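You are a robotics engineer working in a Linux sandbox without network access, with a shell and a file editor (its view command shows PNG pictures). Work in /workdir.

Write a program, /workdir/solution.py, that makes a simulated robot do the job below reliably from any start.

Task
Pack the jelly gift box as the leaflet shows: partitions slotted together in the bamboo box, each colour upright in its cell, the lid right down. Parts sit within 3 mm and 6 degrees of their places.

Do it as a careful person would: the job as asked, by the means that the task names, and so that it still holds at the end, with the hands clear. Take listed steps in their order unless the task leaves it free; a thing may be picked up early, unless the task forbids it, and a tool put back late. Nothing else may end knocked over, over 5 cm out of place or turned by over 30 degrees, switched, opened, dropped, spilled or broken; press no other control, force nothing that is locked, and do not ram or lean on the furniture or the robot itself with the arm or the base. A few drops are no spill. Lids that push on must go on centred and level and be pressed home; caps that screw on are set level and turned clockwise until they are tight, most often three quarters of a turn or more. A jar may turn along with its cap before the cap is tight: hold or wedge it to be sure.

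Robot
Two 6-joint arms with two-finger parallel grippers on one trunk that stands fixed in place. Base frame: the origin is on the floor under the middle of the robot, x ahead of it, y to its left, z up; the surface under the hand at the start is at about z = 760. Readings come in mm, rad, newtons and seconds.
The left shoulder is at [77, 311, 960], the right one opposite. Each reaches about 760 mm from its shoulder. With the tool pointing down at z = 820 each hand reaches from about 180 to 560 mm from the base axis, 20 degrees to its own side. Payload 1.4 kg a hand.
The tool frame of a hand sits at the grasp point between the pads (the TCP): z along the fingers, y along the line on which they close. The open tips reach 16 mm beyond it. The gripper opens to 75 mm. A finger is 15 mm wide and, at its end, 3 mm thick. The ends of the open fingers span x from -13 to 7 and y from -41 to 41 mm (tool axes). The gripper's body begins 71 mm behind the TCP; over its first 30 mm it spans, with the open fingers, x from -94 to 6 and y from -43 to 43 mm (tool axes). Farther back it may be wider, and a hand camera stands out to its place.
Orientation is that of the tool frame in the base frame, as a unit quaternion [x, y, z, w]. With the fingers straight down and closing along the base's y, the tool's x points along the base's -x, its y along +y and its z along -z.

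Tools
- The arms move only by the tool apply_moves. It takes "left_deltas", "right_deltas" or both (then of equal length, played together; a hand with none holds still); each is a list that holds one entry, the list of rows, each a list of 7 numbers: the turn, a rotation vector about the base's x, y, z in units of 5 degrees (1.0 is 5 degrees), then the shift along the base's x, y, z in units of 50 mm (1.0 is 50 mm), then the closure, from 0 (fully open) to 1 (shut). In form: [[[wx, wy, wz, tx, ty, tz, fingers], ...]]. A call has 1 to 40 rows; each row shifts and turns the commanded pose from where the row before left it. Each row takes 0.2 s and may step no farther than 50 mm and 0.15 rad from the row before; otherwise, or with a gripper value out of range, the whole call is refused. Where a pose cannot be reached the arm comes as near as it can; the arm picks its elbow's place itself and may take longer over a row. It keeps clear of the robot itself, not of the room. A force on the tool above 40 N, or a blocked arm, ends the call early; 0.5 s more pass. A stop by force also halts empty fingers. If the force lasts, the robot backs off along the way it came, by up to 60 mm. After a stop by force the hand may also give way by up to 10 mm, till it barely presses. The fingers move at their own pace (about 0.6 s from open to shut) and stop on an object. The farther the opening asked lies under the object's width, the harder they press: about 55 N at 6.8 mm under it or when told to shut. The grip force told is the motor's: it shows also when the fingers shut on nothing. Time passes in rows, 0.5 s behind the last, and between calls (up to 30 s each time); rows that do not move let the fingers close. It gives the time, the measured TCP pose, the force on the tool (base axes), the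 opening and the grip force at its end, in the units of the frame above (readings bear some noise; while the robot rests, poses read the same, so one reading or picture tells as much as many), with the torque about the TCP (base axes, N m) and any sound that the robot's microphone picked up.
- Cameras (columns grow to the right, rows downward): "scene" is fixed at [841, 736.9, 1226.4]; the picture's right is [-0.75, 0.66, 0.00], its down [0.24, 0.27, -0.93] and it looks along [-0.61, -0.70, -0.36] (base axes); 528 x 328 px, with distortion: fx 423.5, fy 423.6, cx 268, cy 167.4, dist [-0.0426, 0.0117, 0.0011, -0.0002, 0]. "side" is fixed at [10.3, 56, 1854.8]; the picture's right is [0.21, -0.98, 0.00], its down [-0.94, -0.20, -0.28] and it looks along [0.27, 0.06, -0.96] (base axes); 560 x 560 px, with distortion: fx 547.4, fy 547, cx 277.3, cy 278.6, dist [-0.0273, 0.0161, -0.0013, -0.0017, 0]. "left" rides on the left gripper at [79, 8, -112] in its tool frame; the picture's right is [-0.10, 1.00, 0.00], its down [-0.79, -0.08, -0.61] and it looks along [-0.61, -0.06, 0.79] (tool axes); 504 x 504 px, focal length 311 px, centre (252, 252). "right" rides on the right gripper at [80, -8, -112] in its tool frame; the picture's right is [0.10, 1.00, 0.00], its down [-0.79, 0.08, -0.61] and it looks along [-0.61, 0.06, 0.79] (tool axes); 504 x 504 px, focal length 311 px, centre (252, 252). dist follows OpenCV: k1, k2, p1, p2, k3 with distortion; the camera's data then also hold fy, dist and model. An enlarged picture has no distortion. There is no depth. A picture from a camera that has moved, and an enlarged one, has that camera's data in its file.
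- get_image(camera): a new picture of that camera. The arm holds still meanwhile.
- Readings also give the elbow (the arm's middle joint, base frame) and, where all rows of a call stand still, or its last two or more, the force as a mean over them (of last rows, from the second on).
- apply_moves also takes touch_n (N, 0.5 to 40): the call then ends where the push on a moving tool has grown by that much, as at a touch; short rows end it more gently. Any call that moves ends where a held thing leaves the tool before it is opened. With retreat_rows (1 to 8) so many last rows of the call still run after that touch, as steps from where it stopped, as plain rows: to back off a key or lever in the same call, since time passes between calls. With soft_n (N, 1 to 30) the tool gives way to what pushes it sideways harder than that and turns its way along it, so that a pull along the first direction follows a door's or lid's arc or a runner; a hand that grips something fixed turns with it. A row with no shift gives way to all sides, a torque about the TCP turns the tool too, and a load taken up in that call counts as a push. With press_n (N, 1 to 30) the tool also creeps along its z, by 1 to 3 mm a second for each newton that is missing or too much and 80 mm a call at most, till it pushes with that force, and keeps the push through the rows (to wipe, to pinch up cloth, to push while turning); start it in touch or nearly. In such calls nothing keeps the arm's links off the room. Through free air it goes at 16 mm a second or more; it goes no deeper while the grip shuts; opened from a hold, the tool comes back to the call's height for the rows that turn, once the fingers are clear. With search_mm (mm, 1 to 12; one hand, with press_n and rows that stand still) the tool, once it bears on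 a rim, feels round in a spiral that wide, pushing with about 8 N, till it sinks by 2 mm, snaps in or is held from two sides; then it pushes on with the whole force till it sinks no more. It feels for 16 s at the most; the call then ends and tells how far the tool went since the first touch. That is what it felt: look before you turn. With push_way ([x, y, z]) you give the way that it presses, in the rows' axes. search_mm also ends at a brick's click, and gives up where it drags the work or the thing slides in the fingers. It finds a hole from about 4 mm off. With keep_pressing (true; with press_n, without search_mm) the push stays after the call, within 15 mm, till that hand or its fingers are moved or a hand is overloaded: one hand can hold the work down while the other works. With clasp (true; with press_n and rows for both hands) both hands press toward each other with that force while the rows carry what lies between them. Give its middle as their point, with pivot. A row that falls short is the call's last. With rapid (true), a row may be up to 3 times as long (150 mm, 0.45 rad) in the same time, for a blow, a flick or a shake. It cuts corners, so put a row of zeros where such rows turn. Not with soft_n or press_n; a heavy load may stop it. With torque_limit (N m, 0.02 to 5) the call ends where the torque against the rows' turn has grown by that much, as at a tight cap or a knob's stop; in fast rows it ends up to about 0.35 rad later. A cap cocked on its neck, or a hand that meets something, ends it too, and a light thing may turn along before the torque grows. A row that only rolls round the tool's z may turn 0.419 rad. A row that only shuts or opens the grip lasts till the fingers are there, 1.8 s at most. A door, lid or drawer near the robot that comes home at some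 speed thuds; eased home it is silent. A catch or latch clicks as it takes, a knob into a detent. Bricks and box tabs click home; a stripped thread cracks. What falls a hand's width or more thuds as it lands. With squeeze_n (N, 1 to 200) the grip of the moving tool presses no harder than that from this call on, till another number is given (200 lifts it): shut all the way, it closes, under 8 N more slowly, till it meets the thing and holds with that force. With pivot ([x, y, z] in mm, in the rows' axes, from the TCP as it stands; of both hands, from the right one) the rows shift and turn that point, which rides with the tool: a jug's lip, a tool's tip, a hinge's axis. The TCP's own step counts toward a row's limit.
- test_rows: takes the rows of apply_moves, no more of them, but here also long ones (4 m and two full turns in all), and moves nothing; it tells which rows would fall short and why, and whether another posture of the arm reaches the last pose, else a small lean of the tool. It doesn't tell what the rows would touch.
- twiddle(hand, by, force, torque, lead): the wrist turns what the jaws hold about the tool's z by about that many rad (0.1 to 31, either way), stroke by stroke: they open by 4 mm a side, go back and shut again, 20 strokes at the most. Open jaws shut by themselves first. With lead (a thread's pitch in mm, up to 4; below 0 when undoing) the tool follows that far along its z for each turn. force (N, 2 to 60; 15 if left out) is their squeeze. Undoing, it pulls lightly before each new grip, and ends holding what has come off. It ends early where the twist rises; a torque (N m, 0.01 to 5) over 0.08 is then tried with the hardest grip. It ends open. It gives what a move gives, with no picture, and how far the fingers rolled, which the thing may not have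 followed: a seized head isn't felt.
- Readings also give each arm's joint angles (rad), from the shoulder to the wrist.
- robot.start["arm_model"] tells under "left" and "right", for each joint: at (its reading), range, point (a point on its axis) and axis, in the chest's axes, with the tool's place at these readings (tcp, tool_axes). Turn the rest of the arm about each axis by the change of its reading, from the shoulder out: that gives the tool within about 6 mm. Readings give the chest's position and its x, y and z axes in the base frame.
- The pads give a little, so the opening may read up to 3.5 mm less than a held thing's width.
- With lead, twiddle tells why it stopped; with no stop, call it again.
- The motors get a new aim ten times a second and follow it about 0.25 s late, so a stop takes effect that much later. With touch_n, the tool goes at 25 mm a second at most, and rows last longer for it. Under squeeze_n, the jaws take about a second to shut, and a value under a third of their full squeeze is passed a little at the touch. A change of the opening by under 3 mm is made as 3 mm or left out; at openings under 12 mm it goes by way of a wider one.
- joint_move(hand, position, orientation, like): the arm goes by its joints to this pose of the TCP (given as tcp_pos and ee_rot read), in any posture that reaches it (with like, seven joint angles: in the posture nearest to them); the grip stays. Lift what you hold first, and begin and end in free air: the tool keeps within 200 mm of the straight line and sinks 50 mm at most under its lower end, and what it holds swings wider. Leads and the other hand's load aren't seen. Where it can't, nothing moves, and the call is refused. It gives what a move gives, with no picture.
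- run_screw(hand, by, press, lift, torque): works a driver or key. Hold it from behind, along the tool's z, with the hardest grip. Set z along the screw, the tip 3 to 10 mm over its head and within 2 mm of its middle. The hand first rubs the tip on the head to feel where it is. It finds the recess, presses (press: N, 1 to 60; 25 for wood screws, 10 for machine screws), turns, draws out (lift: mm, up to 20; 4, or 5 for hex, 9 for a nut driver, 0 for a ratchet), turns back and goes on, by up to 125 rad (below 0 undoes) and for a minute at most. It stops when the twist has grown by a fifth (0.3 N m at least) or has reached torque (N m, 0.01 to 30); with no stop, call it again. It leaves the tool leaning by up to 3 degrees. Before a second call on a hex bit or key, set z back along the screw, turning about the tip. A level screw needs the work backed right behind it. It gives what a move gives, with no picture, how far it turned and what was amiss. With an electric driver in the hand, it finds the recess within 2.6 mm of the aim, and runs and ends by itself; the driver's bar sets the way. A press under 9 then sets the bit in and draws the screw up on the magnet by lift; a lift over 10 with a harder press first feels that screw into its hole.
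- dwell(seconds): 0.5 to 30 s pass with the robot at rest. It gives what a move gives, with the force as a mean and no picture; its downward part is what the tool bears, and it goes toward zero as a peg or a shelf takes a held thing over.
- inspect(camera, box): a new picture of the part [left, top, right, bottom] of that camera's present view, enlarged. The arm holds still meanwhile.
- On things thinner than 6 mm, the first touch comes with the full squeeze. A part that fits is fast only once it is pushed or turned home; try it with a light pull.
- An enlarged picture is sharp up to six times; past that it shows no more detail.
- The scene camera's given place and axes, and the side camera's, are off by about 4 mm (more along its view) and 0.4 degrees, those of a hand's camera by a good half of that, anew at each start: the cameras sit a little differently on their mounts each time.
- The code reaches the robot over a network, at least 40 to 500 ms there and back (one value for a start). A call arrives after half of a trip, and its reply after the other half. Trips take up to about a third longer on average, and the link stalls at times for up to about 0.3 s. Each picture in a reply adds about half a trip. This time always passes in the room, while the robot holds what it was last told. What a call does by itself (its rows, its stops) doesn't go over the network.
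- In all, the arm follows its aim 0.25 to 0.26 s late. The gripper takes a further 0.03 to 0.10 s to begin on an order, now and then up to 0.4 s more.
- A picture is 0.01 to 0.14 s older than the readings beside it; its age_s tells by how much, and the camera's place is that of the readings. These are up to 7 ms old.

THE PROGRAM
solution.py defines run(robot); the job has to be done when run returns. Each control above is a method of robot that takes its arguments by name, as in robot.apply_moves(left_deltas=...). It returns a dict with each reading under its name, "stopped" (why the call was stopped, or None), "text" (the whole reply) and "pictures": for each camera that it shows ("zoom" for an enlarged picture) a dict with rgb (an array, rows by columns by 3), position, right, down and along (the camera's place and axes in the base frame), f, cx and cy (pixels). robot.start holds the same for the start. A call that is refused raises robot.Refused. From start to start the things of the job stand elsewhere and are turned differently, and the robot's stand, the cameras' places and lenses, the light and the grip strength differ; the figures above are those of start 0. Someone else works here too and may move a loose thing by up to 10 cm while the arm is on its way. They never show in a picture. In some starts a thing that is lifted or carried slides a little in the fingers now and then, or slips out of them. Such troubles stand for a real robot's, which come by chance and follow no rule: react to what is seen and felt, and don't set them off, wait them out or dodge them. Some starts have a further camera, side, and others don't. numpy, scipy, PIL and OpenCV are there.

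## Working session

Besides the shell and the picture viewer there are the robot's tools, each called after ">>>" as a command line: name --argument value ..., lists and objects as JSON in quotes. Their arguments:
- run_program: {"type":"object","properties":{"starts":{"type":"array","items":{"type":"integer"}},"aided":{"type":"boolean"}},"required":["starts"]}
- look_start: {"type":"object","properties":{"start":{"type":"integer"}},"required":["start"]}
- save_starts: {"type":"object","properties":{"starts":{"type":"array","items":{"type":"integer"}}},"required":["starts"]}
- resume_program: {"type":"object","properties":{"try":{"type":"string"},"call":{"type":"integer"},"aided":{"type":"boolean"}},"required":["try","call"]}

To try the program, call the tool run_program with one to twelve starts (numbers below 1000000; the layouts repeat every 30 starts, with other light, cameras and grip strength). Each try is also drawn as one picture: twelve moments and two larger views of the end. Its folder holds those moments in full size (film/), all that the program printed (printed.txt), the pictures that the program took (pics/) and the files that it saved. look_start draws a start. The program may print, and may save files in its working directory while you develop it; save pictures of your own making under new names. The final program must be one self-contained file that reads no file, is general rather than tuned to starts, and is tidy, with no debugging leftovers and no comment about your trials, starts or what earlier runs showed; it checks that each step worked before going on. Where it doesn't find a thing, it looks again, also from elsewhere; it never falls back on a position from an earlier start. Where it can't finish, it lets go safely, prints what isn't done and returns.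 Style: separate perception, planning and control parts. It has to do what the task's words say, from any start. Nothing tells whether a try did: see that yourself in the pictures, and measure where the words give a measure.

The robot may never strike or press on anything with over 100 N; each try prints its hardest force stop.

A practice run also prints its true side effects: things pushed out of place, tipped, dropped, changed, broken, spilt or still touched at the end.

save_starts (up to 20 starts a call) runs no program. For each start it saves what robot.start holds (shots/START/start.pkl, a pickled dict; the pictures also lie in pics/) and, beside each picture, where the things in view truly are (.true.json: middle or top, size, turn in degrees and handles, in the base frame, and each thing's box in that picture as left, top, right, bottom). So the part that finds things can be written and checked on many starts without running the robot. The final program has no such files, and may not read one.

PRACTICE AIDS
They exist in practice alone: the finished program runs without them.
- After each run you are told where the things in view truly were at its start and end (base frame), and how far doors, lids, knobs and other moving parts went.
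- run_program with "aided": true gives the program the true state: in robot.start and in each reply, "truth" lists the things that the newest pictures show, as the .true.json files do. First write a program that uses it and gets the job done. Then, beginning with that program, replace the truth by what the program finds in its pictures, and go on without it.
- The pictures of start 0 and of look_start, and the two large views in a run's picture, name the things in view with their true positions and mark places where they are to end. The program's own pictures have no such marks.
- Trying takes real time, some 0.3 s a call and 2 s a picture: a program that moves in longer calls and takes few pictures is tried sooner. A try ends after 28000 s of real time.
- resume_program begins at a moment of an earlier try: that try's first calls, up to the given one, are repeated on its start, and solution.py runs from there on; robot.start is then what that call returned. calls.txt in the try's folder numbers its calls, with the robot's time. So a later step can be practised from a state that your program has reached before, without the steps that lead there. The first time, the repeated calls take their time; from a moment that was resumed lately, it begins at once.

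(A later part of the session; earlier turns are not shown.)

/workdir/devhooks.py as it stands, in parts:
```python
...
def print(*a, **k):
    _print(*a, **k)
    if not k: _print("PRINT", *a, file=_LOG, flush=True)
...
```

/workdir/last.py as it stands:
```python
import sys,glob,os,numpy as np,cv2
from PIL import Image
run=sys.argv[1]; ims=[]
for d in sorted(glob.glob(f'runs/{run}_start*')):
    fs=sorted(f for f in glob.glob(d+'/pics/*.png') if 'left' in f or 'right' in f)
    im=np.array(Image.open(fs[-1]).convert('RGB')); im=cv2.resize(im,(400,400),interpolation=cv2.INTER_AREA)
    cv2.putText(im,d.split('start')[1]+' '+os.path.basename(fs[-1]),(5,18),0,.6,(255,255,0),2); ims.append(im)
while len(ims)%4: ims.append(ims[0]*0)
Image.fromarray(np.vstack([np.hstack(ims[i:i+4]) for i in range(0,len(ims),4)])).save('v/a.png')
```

View /workdir/v/a.png

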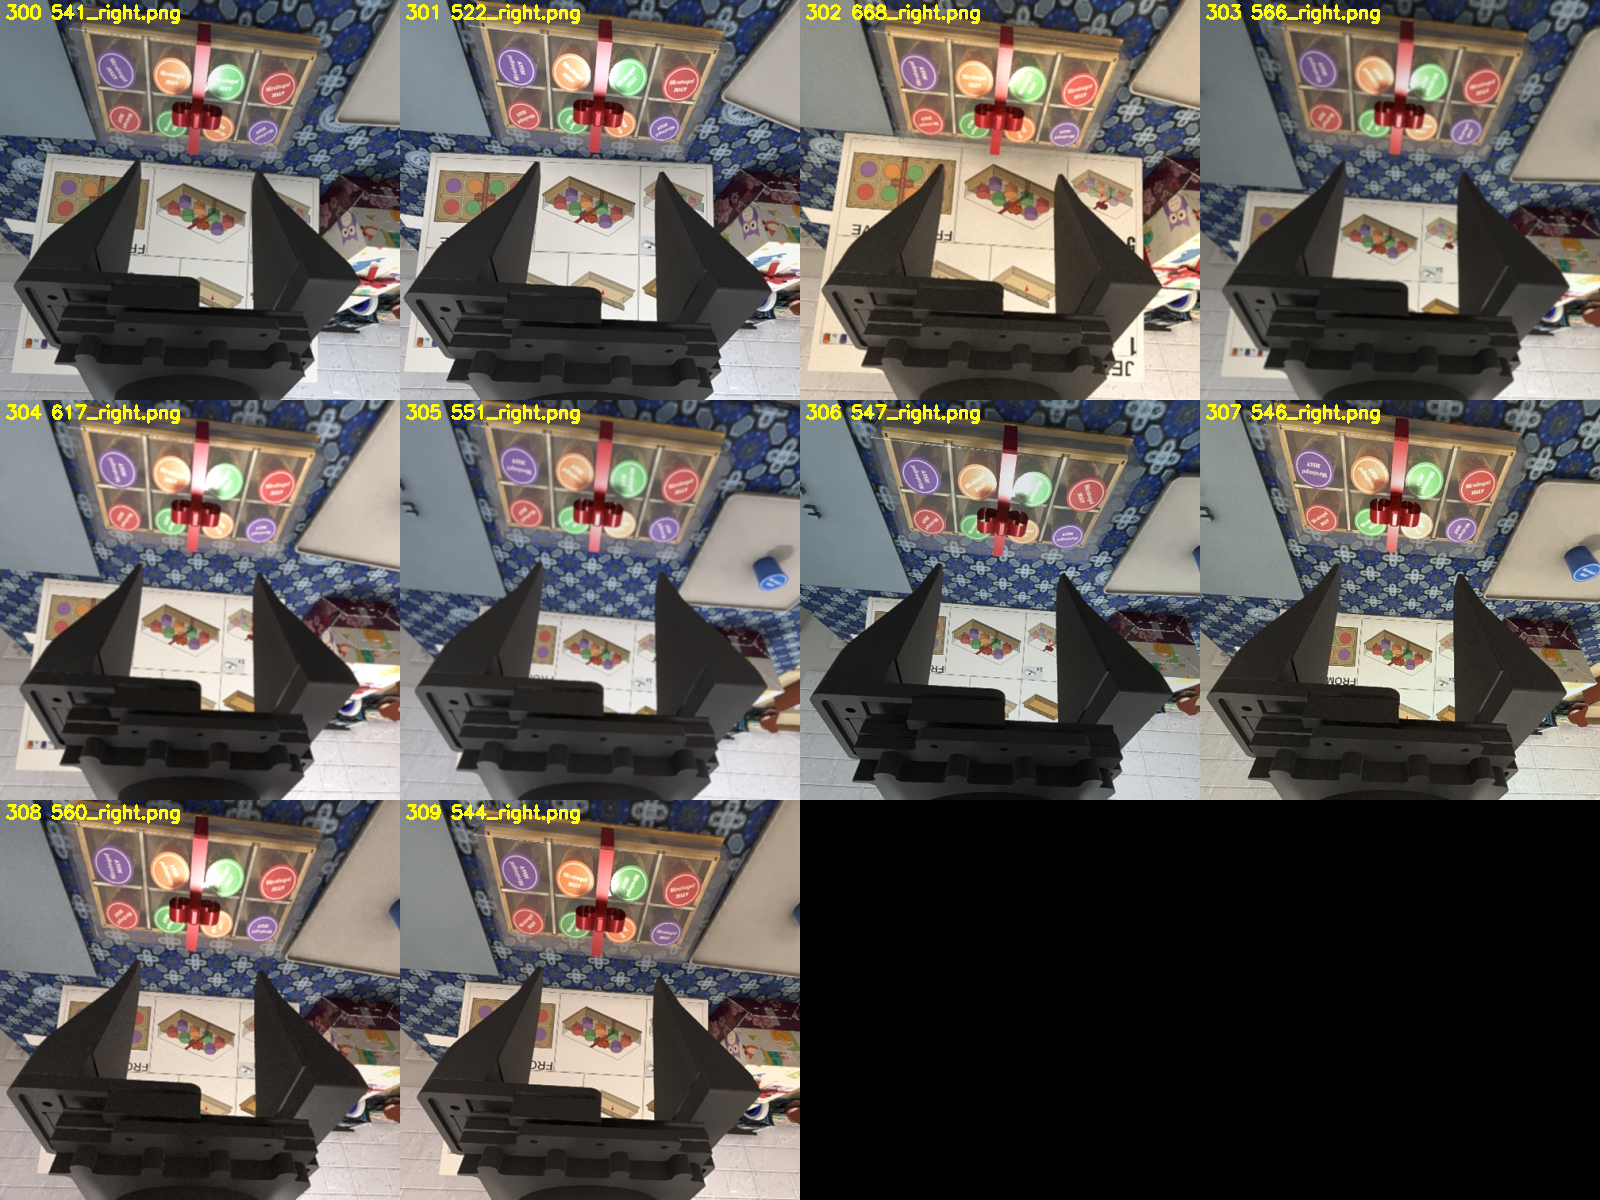

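>>> run_program --starts '[310,311,312,313,314,315,316,317,318,319]'

```text
start 310: the program ran to its end; ended at 1013 s after 479 calls; force stops 0; side effects: none; picture: runs/050_start310/film.png
truly, at the start (base frame, mm): bamboo box middle [508.0, -11.0, 773.0], turned -88.0 degrees; jelly cup middle [359.0, 337.0, 783.0], turned -91.0 degrees; jelly cup middle [358.0, 270.0, 783.0], turned -51.0 degrees; jelly cup middle [356.0, 203.0, 783.0], turned -11.0 degrees; jelly cup middle [426.0, 336.0, 783.0], turned 29.0 degrees; jelly cup middle [423.0, 202.0, 783.0], turned 109.0 degrees; jelly cup middle [493.0, 335.0, 783.0], turned 149.0 degrees; jelly cup middle [492.0, 268.0, 783.0], turned -171.0 degrees; jelly cup middle [490.0, 201.0, 783.0], turned -131.0 degrees; long partition middle [432.0, -270.0, 777.0], turned -91.0 degrees; short partition middle [330.0, -267.0, 777.0], turned -91.0 degrees; short partition middle [364.0, -268.0, 777.0], turned -91.0 degrees; short partition middle [398.0, -269.0, 777.0], turned -91.0 degrees; clear lid middle [537.0, -272.0, 799.0], turned -91.0 degrees; blue jelly cup middle [425.0, 269.0, 783.0], turned 69.0 degrees; jelly tray middle [425.0, 269.0, 766.0], turned -91.0 degrees
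truly, at the end (base frame, mm): bamboo box middle [397.0, 3.0, 773.0], turned -92.0 degrees; jelly cup middle [423.0, 28.0, 784.0], turned -137.0 degrees; jelly cup middle [426.0, 80.0, 784.0], turned -78.0 degrees; jelly cup middle [422.0, -76.0, 784.0], turned -40.0 degrees; jelly cup middle [373.0, 29.0, 784.0], turned -17.0 degrees; jelly cup middle [371.0, -23.0, 784.0], turned 77.0 degrees; jelly cup middle [373.0, 83.0, 784.0], turned 109.0 degrees; jelly cup middle [422.0, -22.0, 784.0], turned 150.0 degrees; jelly cup middle [369.0, -73.0, 784.0], turned -170.0 degrees; long partition middle [398.0, 3.0, 776.0], turned -92.0 degrees; short partition middle [396.0, -49.0, 776.0], turned 178.0 degrees; short partition middle [398.0, 2.0, 776.0], turned 178.0 degrees; short partition middle [399.0, 54.0, 776.0], turned 178.0 degrees; clear lid middle [398.0, 4.0, 798.0], turned -92.0 degrees; blue jelly cup middle [425.0, 269.0, 783.0], turned 69.0 degrees; jelly tray middle [425.0, 269.0, 766.0], turned -91.0 degrees

start 311: the program ran to its end; ended at 1445 s after 687 calls; force stops 0; side effects: none; picture: runs/050_start311/film.png
truly, at the start (base frame, mm): bamboo box middle [439.0, -150.0, 773.0], turned -88.0 degrees; jelly cup middle [292.0, 160.0, 783.0], turned -75.0 degrees; jelly cup middle [297.0, 103.0, 783.0], turned 80.0 degrees; jelly cup middle [326.0, 31.0, 783.0], turned 5.0 degrees; jelly cup middle [356.0, 166.0, 783.0], turned -179.0 degrees; jelly cup middle [391.0, 48.0, 783.0], turned 125.0 degrees; jelly cup middle [422.0, 194.0, 783.0], turned 165.0 degrees; jelly cup middle [439.0, 129.0, 783.0], turned -155.0 degrees; jelly cup middle [456.0, 64.0, 783.0], turned -115.0 degrees; long partition middle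 [382.0, -421.0, 777.0], turned -88.0 degrees; short partition middle [280.0, -424.0, 777.0], turned -88.0 degrees; short partition middle [314.0, -423.0, 777.0], turned -88.0 degrees; short partition middle [348.0, -422.0, 777.0], turned -88.0 degrees; clear lid middle [487.0, -417.0, 799.0], turned -88.0 degrees; blue jelly cup middle [374.0, 112.0, 783.0], turned 85.0 degrees; partition board middle [409.0, -420.0, 767.0], turned -88.0 degrees
truly, at the end (base frame, mm): bamboo box middle [389.0, -150.0, 773.0], turned -87.0 degrees; jelly cup middle [414.0, -122.0, 784.0], turned -94.0 degrees; jelly cup middle [410.0, -71.0, 784.0], turned 75.0 degrees; jelly cup middle [418.0, -227.0, 784.0], turned -24.0 degrees; jelly cup middle [417.0, -174.0, 784.0], turned 137.0 degrees; jelly cup middle [365.0, -177.0, 784.0], turned 97.0 degrees; jelly cup middle [360.0, -73.0, 784.0], turned 129.0 degrees; jelly cup middle [362.0, -125.0, 784.0], turned 175.0 degrees; jelly cup middle [366.0, -228.0, 784.0], turned -158.0 degrees; long partition middle [389.0, -149.0, 776.0], turned 93.0 degrees; short partition middle [391.0, -202.0, 776.0], turned 3.0 degrees; short partition middle [389.0, -150.0, 776.0], turned 3.0 degrees; short partition middle [387.0, -98.0, 776.0], turned 3.0 degrees; clear lid middle [390.0, -149.0, 798.0], turned -88.0 degrees; partition board middle [412.0, -420.0, 767.0], turned -88.0 degrees; blue jelly cup middle [374.0, 112.0, 783.0], turned 85.0 degrees
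Trying again: the orange cup is not seen in the hand
Trying again: the purple cup is not where it was

start 312: the program ran to its end; ended at 1027 s after 528 calls; force stops 0; side effects: none; picture: runs/050_start312/film.png
truly, at the start (base frame, mm): bamboo box middle [514.0, 8.0, 773.0], turned -88.0 degrees; jelly cup middle [374.0, 324.0, 783.0], turned -93.0 degrees; jelly cup middle [352.0, 253.0, 783.0], turned 166.0 degrees; jelly cup middle [367.0, 190.0, 783.0], turned -13.0 degrees; jelly cup middle [441.0, 321.0, 783.0], turned 27.0 degrees; jelly cup middle [434.0, 187.0, 783.0], turned 107.0 degrees; jelly cup middle [507.0, 317.0, 783.0], turned 147.0 degrees; jelly cup middle [504.0, 251.0, 783.0], turned -173.0 degrees; jelly cup middle [519.0, 190.0, 783.0], turned -50.0 degrees; long partition middle [418.0, -264.0, 777.0], turned -90.0 degrees; short partition middle [316.0, -264.0, 777.0], turned -90.0 degrees; short partition middle [350.0, -264.0, 777.0], turned -90.0 degrees; short partition middle [384.0, -264.0, 777.0], turned -90.0 degrees; clear lid middle [604.0, -297.0, 799.0], turned 4.0 degrees; blue jelly cup middle [437.0, 254.0, 783.0], turned 67.0 degrees; partition board middle [445.0, -264.0, 767.0], turned -90.0 degrees
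truly, at the end (base frame, mm): bamboo box middle [389.0, 6.0, 773.0], turned -91.0 degrees; jelly cup middle [415.0, 32.0, 784.0], turned -136.0 degrees; jelly cup middle [415.0, 83.0, 784.0], turned 142.0 degrees; jelly cup middle [412.0, -71.0, 784.0], turned -41.0 degrees; jelly cup middle [362.0, 33.0, 784.0], turned -18.0 degrees; jelly cup middle [362.0, -19.0, 784.0], turned 77.0 degrees; jelly cup middle [364.0, 84.0, 784.0], turned 110.0 degrees; jelly cup middle [415.0, -20.0, 784.0], turned 149.0 degrees; jelly cup middle [362.0, -72.0, 784.0], turned -87.0 degrees; long partition middle [389.0, 6.0, 776.0], turned -91.0 degrees; short partition middle [387.0, -46.0, 776.0], turned 179.0 degrees; short partition middle [388.0, 6.0, 776.0], turned 179.0 degrees; short partition middle [389.0, 58.0, 776.0], turned 179.0 degrees; clear lid middle [390.0, 7.0, 798.0], turned 89.0 degrees; blue jelly cup middle [437.0, 254.0, 783.0], turned 67.0 degrees; partition board middle [444.0, -264.0, 767.0], turned -90.0 degrees

start 313: the program ran to its end; ended at 1087 s after 494 calls; force stops 0; side effects: none; picture: runs/050_start313/film.png
truly, at the start (base frame, mm): bamboo box middle [391.0, -77.0, 773.0], turned -89.0 degrees; jelly cup middle [256.0, 242.0, 783.0], turned -95.0 degrees; jelly cup middle [261.0, 181.0, 783.0], turned 162.0 degrees; jelly cup middle [245.0, 109.0, 783.0], turned -15.0 degrees; jelly cup middle [323.0, 237.0, 783.0], turned 25.0 degrees; jelly cup middle [312.0, 103.0, 783.0], turned 105.0 degrees; jelly cup middle [390.0, 231.0, 783.0], turned 145.0 degrees; jelly cup middle [384.0, 164.0, 783.0], turned -175.0 degrees; jelly cup middle [387.0, 102.0, 783.0], turned 113.0 degrees; long partition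 middle [328.0, -370.0, 777.0], turned -90.0 degrees; short partition middle [226.0, -370.0, 777.0], turned -90.0 degrees; short partition middle [260.0, -370.0, 777.0], turned -90.0 degrees; short partition middle [294.0, -370.0, 777.0], turned -90.0 degrees; clear lid middle [433.0, -370.0, 799.0], turned -90.0 degrees; blue jelly cup middle [317.0, 170.0, 783.0], turned 65.0 degrees; partition board middle [355.0, -370.0, 767.0], turned -90.0 degrees
truly, at the end (base frame, mm): bamboo box middle [393.0, -77.0, 773.0], turned -89.0 degrees; jelly cup middle [419.0, -50.0, 784.0], turned -139.0 degrees; jelly cup middle [417.0, 3.0, 784.0], turned 152.0 degrees; jelly cup middle [420.0, -154.0, 784.0], turned -36.0 degrees; jelly cup middle [420.0, -102.0, 784.0], turned -21.0 degrees; jelly cup middle [368.0, -102.0, 784.0], turned 90.0 degrees; jelly cup middle [366.0, 1.0, 784.0], turned 114.0 degrees; jelly cup middle [368.0, -50.0, 784.0], turned 160.0 degrees; jelly cup middle [368.0, -155.0, 784.0], turned 81.0 degrees; long partition middle [394.0, -77.0, 776.0], turned 91.0 degrees; short partition middle [394.0, -128.0, 776.0], turned 1.0 degrees; short partition middle [394.0, -76.0, 776.0], turned 1.0 degrees; short partition middle [393.0, -25.0, 776.0], turned 1.0 degrees; clear lid middle [394.0, -75.0, 798.0], turned -89.0 degrees; partition board middle [357.0, -370.0, 767.0], turned -90.0 degrees; blue jelly cup middle [317.0, 170.0, 783.0], turned 65.0 degrees

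start 314: the program ran to its end; ended at 1145 s after 557 calls; force stops 0; side effects: none; picture: runs/050_start314/film.png
truly, at the start (base frame, mm): bamboo box middle [499.0, -94.0, 773.0], turned -71.0 degrees; jelly cup middle [376.0, 244.0, 783.0], turned -93.0 degrees; jelly cup middle [372.0, 177.0, 783.0], turned -53.0 degrees; jelly cup middle [369.0, 110.0, 783.0], turned -13.0 degrees; jelly cup middle [443.0, 241.0, 783.0], turned 27.0 degrees; jelly cup middle [435.0, 107.0, 783.0], turned 107.0 degrees; jelly cup middle [509.0, 237.0, 783.0], turned 147.0 degrees; jelly cup middle [506.0, 170.0, 783.0], turned -173.0 degrees; jelly cup middle [516.0, 86.0, 783.0], turned -150.0 degrees; long partition middle [428.0, -370.0, 777.0], turned -90.0 degrees; short partition middle [326.0, -370.0, 777.0], turned -90.0 degrees; short partition middle [360.0, -370.0, 777.0], turned -90.0 degrees; short partition middle [394.0, -370.0, 777.0], turned -90.0 degrees; clear lid middle [533.0, -370.0, 799.0], turned -90.0 degrees; blue jelly cup middle [439.0, 174.0, 783.0], turned 67.0 degrees; jelly tray middle [439.0, 174.0, 766.0], turned -93.0 degrees
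truly, at the end (base frame, mm): bamboo box middle [389.0, -99.0, 773.0], turned -90.0 degrees; jelly cup middle [364.0, -125.0, 784.0], turned -138.0 degrees; jelly cup middle [415.0, -20.0, 784.0], turned -75.0 degrees; jelly cup middle [415.0, -177.0, 784.0], turned -55.0 degrees; jelly cup middle [364.0, -73.0, 784.0], turned -16.0 degrees; jelly cup middle [414.0, -72.0, 784.0], turned 88.0 degrees; jelly cup middle [362.0, -20.0, 784.0], turned 107.0 degrees; jelly cup middle [414.0, -124.0, 784.0], turned 140.0 degrees; jelly cup middle [363.0, -176.0, 784.0], turned 168.0 degrees; long partition middle [389.0, -99.0, 776.0], turned 90.0 degrees; short partition middle [390.0, -150.0, 776.0], turned 0.0 degrees; short partition middle [389.0, -99.0, 776.0], turned 0.0 degrees; short partition middle [389.0, -47.0, 776.0], turned 0.0 degrees; clear lid middle [390.0, -98.0, 798.0], turned -90.0 degrees; partition board middle [458.0, -370.0, 767.0], turned -90.0 degrees; blue jelly cup middle [439.0, 174.0, 783.0], turned 67.0 degrees

start 315: the program ran to its end; ended at 967 s after 510 calls; force stops 0; side effects: none; picture: runs/050_start315/film.png
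truly, at the start (base frame, mm): bamboo box middle [511.0, 67.0, 773.0], turned -86.0 degrees; jelly cup middle [390.0, 408.0, 783.0], turned -83.0 degrees; jelly cup middle [363.0, 349.0, 783.0], turned -125.0 degrees; jelly cup middle [362.0, 291.0, 783.0], turned -28.0 degrees; jelly cup middle [452.0, 393.0, 783.0], turned 162.0 degrees; jelly cup middle [426.0, 271.0, 783.0], turned 92.0 degrees; jelly cup middle [512.0, 375.0, 783.0], turned -179.0 degrees; jelly cup middle [510.0, 315.0, 783.0], turned 172.0 degrees; jelly cup middle [490.0, 251.0, 783.0], turned -148.0 degrees; long partition middle [424.0, -205.0, 777.0], turned -90.0 degrees; short partition middle [322.0, -204.0, 777.0], turned -90.0 degrees; short partition middle [356.0, -204.0, 777.0], turned -90.0 degrees; short partition middle [390.0, -205.0, 777.0], turned -90.0 degrees; clear lid middle [583.0, -254.0, 799.0], turned -7.0 degrees; partition board middle [451.0, -205.0, 767.0], turned -90.0 degrees; blue jelly cup middle [446.0, 335.0, 783.0], turned 52.0 degrees
truly, at the end (base frame, mm): bamboo box middle [389.0, 64.0, 773.0], turned -90.0 degrees; jelly cup middle [364.0, 37.0, 784.0], turned -143.0 degrees; jelly cup middle [416.0, 141.0, 784.0], turned -160.0 degrees; jelly cup middle [362.0, 142.0, 784.0], turned -55.0 degrees; jelly cup middle [363.0, 90.0, 784.0], turned 111.0 degrees; jelly cup middle [415.0, 89.0, 784.0], turned 66.0 degrees; jelly cup middle [414.0, -14.0, 784.0], turned 128.0 degrees; jelly cup middle [416.0, 38.0, 784.0], turned 133.0 degrees; jelly cup middle [362.0, -14.0, 784.0], turned 170.0 degrees; long partition middle [390.0, 64.0, 776.0], turned -90.0 degrees; short partition middle [389.0, 12.0, 776.0], turned 180.0 degrees; short partition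 middle [389.0, 63.0, 776.0], turned 180.0 degrees; short partition middle [390.0, 116.0, 776.0], turned 180.0 degrees; clear lid middle [390.0, 64.0, 798.0], turned 90.0 degrees; blue jelly cup middle [446.0, 335.0, 783.0], turned 52.0 degrees; jelly tray middle [446.0, 335.0, 766.0], turned -108.0 degrees

start 316: the program ran to its end; ended at 1228 s after 576 calls; force stops 0; side effects: none; picture: runs/050_start316/film.png
truly, at the start (base frame, mm): bamboo box middle [450.0, -150.0, 773.0], turned -90.0 degrees; jelly cup middle [320.0, 181.0, 783.0], turned -99.0 degrees; jelly cup middle [310.0, 115.0, 783.0], turned -59.0 degrees; jelly cup middle [300.0, 31.0, 783.0], turned 124.0 degrees; jelly cup middle [386.0, 171.0, 783.0], turned 21.0 degrees; jelly cup middle [366.0, 39.0, 783.0], turned 101.0 degrees; jelly cup middle [452.0, 161.0, 783.0], turned 141.0 degrees; jelly cup middle [442.0, 95.0, 783.0], turned -179.0 degrees; jelly cup middle [432.0, 29.0, 783.0], turned -139.0 degrees; long partition middle [378.0, -409.0, 777.0], turned -94.0 degrees; short partition middle [276.0, -402.0, 777.0], turned -94.0 degrees; short partition middle [310.0, -404.0, 777.0], turned -94.0 degrees; short partition middle [344.0, -407.0, 777.0], turned -94.0 degrees; clear lid middle [483.0, -415.0, 799.0], turned -94.0 degrees; partition board middle [405.0, -410.0, 767.0], turned -94.0 degrees; blue jelly cup middle [376.0, 105.0, 783.0], turned 61.0 degrees
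truly, at the end (base frame, mm): bamboo box middle [402.0, -141.0, 773.0], turned -94.0 degrees; jelly cup middle [429.0, -117.0, 784.0], turned -133.0 degrees; jelly cup middle [433.0, -65.0, 784.0], turned -67.0 degrees; jelly cup middle [422.0, -222.0, 784.0], turned 99.0 degrees; jelly cup middle [425.0, -169.0, 784.0], turned -23.0 degrees; jelly cup middle [373.0, -166.0, 784.0], turned 80.0 degrees; jelly cup middle [380.0, -61.0, 784.0], turned 113.0 degrees; jelly cup middle [377.0, -114.0, 784.0], turned 157.0 degrees; jelly cup middle [370.0, -217.0, 784.0], turned -172.0 degrees; long partition middle [402.0, -141.0, 776.0], turned 86.0 degrees; short partition middle [399.0, -193.0, 776.0], turned -4.0 degrees; short partition middle [402.0, -141.0, 776.0], turned -3.0 degrees; short partition middle [405.0, -90.0, 776.0], turned -3.0 degrees; clear lid middle [401.0, -142.0, 798.0], turned -94.0 degrees; partition board middle [405.0, -410.0, 767.0], turned -94.0 degrees; blue jelly cup middle [376.0, 105.0, 783.0], turned 61.0 degrees

start 317: the program ran to its end; ended at 922 s after 510 calls; force stops 0; side effects: none; picture: runs/050_start317/film.png
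truly, at the start (base frame, mm): bamboo box middle [507.0, 42.0, 773.0], turned -95.0 degrees; jelly cup middle [376.0, 368.0, 783.0], turned -88.0 degrees; jelly cup middle [361.0, 298.0, 783.0], turned -66.0 degrees; jelly cup middle [380.0, 234.0, 783.0], turned -8.0 degrees; jelly cup middle [443.0, 370.0, 783.0], turned 32.0 degrees; jelly cup middle [447.0, 236.0, 783.0], turned 112.0 degrees; jelly cup middle [510.0, 372.0, 783.0], turned 152.0 degrees; jelly cup middle [512.0, 305.0, 783.0], turned -168.0 degrees; jelly cup middle [510.0, 222.0, 783.0], turned -48.0 degrees; long partition middle [428.0, -220.0, 777.0], turned -90.0 degrees; short partition middle [326.0, -220.0, 777.0], turned -90.0 degrees; short partition middle [360.0, -220.0, 777.0], turned -90.0 degrees; short partition middle [394.0, -220.0, 777.0], turned -90.0 degrees; clear lid middle [533.0, -220.0, 799.0], turned -90.0 degrees; blue jelly cup middle [445.0, 303.0, 783.0], turned 72.0 degrees; jelly tray middle [445.0, 303.0, 766.0], turned -88.0 degrees
truly, at the end (base frame, mm): bamboo box middle [386.0, 49.0, 773.0], turned -90.0 degrees; jelly cup middle [359.0, 24.0, 784.0], turned -145.0 degrees; jelly cup middle [413.0, 128.0, 784.0], turned -94.0 degrees; jelly cup middle [412.0, -29.0, 784.0], turned -41.0 degrees; jelly cup middle [359.0, 75.0, 784.0], turned -18.0 degrees; jelly cup middle [411.0, 75.0, 784.0], turned 88.0 degrees; jelly cup middle [360.0, 127.0, 784.0], turned 111.0 degrees; jelly cup middle [412.0, 24.0, 784.0], turned 152.0 degrees; jelly cup middle [360.0, -29.0, 784.0], turned -86.0 degrees; long partition middle [386.0, 49.0, 776.0], turned -90.0 degrees; short partition middle [386.0, -3.0, 776.0], turned 180.0 degrees; short partition middle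 [386.0, 49.0, 776.0], turned -180.0 degrees; short partition middle [386.0, 101.0, 776.0], turned -180.0 degrees; clear lid middle [386.0, 50.0, 798.0], turned -90.0 degrees; blue jelly cup middle [445.0, 303.0, 783.0], turned 72.0 degrees; jelly tray middle [445.0, 303.0, 766.0], turned -88.0 degrees

start 318: the program ran to its end; ended at 973 s after 497 calls; force stops 0; side effects: none; picture: runs/050_start318/film.png
truly, at the start (base frame, mm): bamboo box middle [567.0, 60.0, 773.0], turned -88.0 degrees; jelly cup middle [409.0, 377.0, 783.0], turned -88.0 degrees; jelly cup middle [412.0, 323.0, 783.0], turned -63.0 degrees; jelly cup middle [414.0, 243.0, 783.0], turned -8.0 degrees; jelly cup middle [476.0, 379.0, 783.0], turned 32.0 degrees; jelly cup middle [481.0, 245.0, 783.0], turned 112.0 degrees; jelly cup middle [543.0, 382.0, 783.0], turned 152.0 degrees; jelly cup middle [545.0, 315.0, 783.0], turned -168.0 degrees; jelly cup middle [566.0, 237.0, 783.0], turned -51.0 degrees; long partition middle [477.0, -220.0, 777.0], turned -89.0 degrees; short partition middle [375.0, -221.0, 777.0], turned -89.0 degrees; short partition middle [409.0, -221.0, 777.0], turned -89.0 degrees; short partition middle [443.0, -221.0, 777.0], turned -89.0 degrees; clear lid middle [582.0, -219.0, 799.0], turned -89.0 degrees; partition board middle [504.0, -220.0, 767.0], turned -89.0 degrees; blue jelly cup middle [478.0, 312.0, 783.0], turned 72.0 degrees
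truly, at the end (base frame, mm): bamboo box middle [421.0, 55.0, 773.0], turned -90.0 degrees; jelly cup middle [446.0, 81.0, 784.0], turned -151.0 degrees; jelly cup middle [446.0, 133.0, 784.0], turned -91.0 degrees; jelly cup middle [447.0, -21.0, 784.0], turned -39.0 degrees; jelly cup middle [394.0, 80.0, 784.0], turned -12.0 degrees; jelly cup middle [396.0, 29.0, 784.0], turned 80.0 degrees; jelly cup middle [395.0, 133.0, 784.0], turned 116.0 degrees; jelly cup middle [446.0, 29.0, 784.0], turned 155.0 degrees; jelly cup middle [395.0, -23.0, 784.0], turned -88.0 degrees; long partition middle [421.0, 55.0, 776.0], turned -90.0 degrees; short partition middle [422.0, 3.0, 776.0], turned -180.0 degrees; short partition middle [421.0, 107.0, 776.0], turned -180.0 degrees; short partition middle [421.0, 55.0, 776.0], turned -180.0 degrees; clear lid middle [422.0, 57.0, 798.0], turned -90.0 degrees; blue jelly cup middle [478.0, 312.0, 783.0], turned 72.0 degrees; jelly tray middle [479.0, 312.0, 766.0], turned -88.0 degrees

start 319: the program ran to its end; ended at 875 s after 485 calls; force stops 0; side effects: none; picture: runs/050_start319/film.png
truly, at the start (base frame, mm): bamboo box middle [397.0, 0.0, 773.0], turned -120.0 degrees; jelly cup middle [251.0, 329.0, 783.0], turned -80.0 degrees; jelly cup middle [263.0, 263.0, 783.0], turned -40.0 degrees; jelly cup middle [275.0, 198.0, 783.0], turned 0.0 degrees; jelly cup middle [302.0, 358.0, 783.0], turned 81.0 degrees; jelly cup middle [341.0, 209.0, 783.0], turned 120.0 degrees; jelly cup middle [383.0, 353.0, 783.0], turned 160.0 degrees; jelly cup middle [408.0, 286.0, 783.0], turned -174.0 degrees; jelly cup middle [407.0, 221.0, 783.0], turned -120.0 degrees; long partition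 middle [329.0, -279.0, 777.0], turned -89.0 degrees; short partition middle [227.0, -280.0, 777.0], turned -89.0 degrees; short partition middle [261.0, -279.0, 777.0], turned -89.0 degrees; short partition middle [295.0, -279.0, 777.0], turned -89.0 degrees; clear lid middle [513.0, -298.0, 799.0], turned -176.0 degrees; blue jelly cup middle [329.0, 275.0, 783.0], turned 80.0 degrees; partition board middle [356.0, -278.0, 767.0], turned -89.0 degrees
truly, at the end (base frame, mm): bamboo box middle [400.0, 1.0, 773.0], turned -120.0 degrees; jelly cup middle [364.0, -9.0, 784.0], turned -116.0 degrees; jelly cup middle [461.0, 55.0, 784.0], turned -56.0 degrees; jelly cup middle [384.0, -80.0, 784.0], turned -25.0 degrees; jelly cup middle [391.0, 36.0, 784.0], turned 28.0 degrees; jelly cup middle [434.0, 11.0, 784.0], turned 100.0 degrees; jelly cup middle [415.0, 82.0, 784.0], turned 118.0 degrees; jelly cup middle [409.0, -36.0, 784.0], turned 145.0 degrees; jelly cup middle [337.0, -54.0, 784.0], turned -160.0 degrees; long partition middle [400.0, 1.0, 776.0], turned -120.0 degrees; short partition middle [374.0, -45.0, 776.0], turned 150.0 degrees; short partition middle [400.0, 0.0, 776.0], turned 150.0 degrees; short partition middle [426.0, 47.0, 776.0], turned 150.0 degrees; clear lid middle [400.0, 2.0, 798.0], turned -120.0 degrees; blue jelly cup middle [329.0, 275.0, 783.0], turned 80.0 degrees; jelly tray middle [329.0, 275.0, 766.0], turned -80.0 degrees
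Trying again: the purple cup is not where it was
```

```bash
cd /workdir && cat > meas.py <<'E'
import sys,numpy as np
def check(name,box,cups,long,shorts,lid):
    a=np.radians(box[2]); R=np.array([[np.cos(a),np.sin(a)],[-np.sin(a),np.cos(a)]])
    loc=lambda p:R@(np.array(p[:2],float)-box[:2])
    cells=np.array([[x,y] for x in(-78,-26,26,78) for y in(-26,26)])
    d=[np.linalg.norm(cells-loc(c),axis=1) for c in cups]
    s=[np.linalg.norm(np.array([[-52,0],[0,0],[52,0]])-loc(c),axis=1).min() for c in shorts]
    print(name,'cells',len({int(x.argmin()) for x in d}),'cup max %.1f'%max(x.min() for x in d),'long %.1f'%np.linalg.norm(loc(long)),'short %.1f'%max(s),'lid %.1f'%np.linalg.norm(loc(lid)))
for l in sys.stdin:
    if not l.strip(): continue
    v=[float(x) for x in l.split()]; p=np.array(v[4:]).reshape(-1,2)
    check(int(v[0]),np.array(v[1:4]),p[:8],p[8],p[9:12],p[12])
E
python meas.py <<'E'
310 397 3 -92 423 28 426 80 422 -76 373 29 371 -23 373 83 422 -22 369 -73 398 3 396 -49 398 2 399 54 398 4
311 389 -150 -87 414 -122 410 -71 418 -227 417 -174 365 -177 360 -73 362 -125 366 -228 389 -149 391 -202 389 -150 387 -98 390 -149
312 389 6 -91 415 32 415 83 412 -71 362 33 362 -19 364 84 415 -20 362 -72 389 6 387 -46 388 6 389 58 390 7
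313 393 -77 -89 419 -50 417 3 420 -154 420 -102 368 -102 366 1 368 -50 368 -155 394 -77 394 -128 394 -76 393 -25 394 -75
314 389 -99 -90 364 -125 415 -20 415 -177 364 -73 414 -72 362 -20 414 -124 363 -176 389 -99 390 -150 389 -99 389 -47 390 -98
315 389 64 -90 364 37 416 141 362 142 363 90 415 89 414 -14 416 38 362 -14 390 64 389 12 389 63 390 116 390 64
316 402 -141 -94 429 -117 433 -65 422 -222 425 -169 373 -166 380 -61 377 -114 370 -217 402 -141 399 -193 402 -141 405 -90 401 -142
317 386 49 -90 359 24 413 128 412 -29 359 75 411 75 360 127 412 24 360 -29 386 49 386 -3 386 49 386 101 386 50
318 421 55 -90 446 81 446 133 447 -21 394 80 396 29 395 133 446 29 395 -23 421 55 422 3 421 107 421 55 422 57
319 400 1 -120 364 -9 461 55 384 -80 391 36 434 11 415 82 409 -36 337 -54 400 1 374 -45 400 0 426 47 400 2
E
python last.py 050
```

```text
310 cells 8 cup max 1.9 long 1.0 short 1.4 lid 1.4
311 cells 8 cup max 1.7 long 1.0 short 0.7 lid 1.4
312 cells 8 cup max 2.2 long 0.0 short 1.1 lid 1.4
313 cells 8 cup max 2.1 long 1.0 short 1.4 lid 2.2
314 cells 8 cup max 1.4 long 0.0 short 1.4 lid 1.4
315 cells 8 cup max 1.4 long 1.0 short 1.0 lid 1.0
316 cells 8 cup max 1.6 long 0.0 short 1.1 lid 1.4
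317 cells 8 cup max 1.4 long 0.0 short 0.0 lid 1.0
318 cells 8 cup max 2.0 long 0.0 short 1.0 lid 2.2
319 cells 8 cup max 1.6 long 0.0 short 1.0 lid 1.0
```

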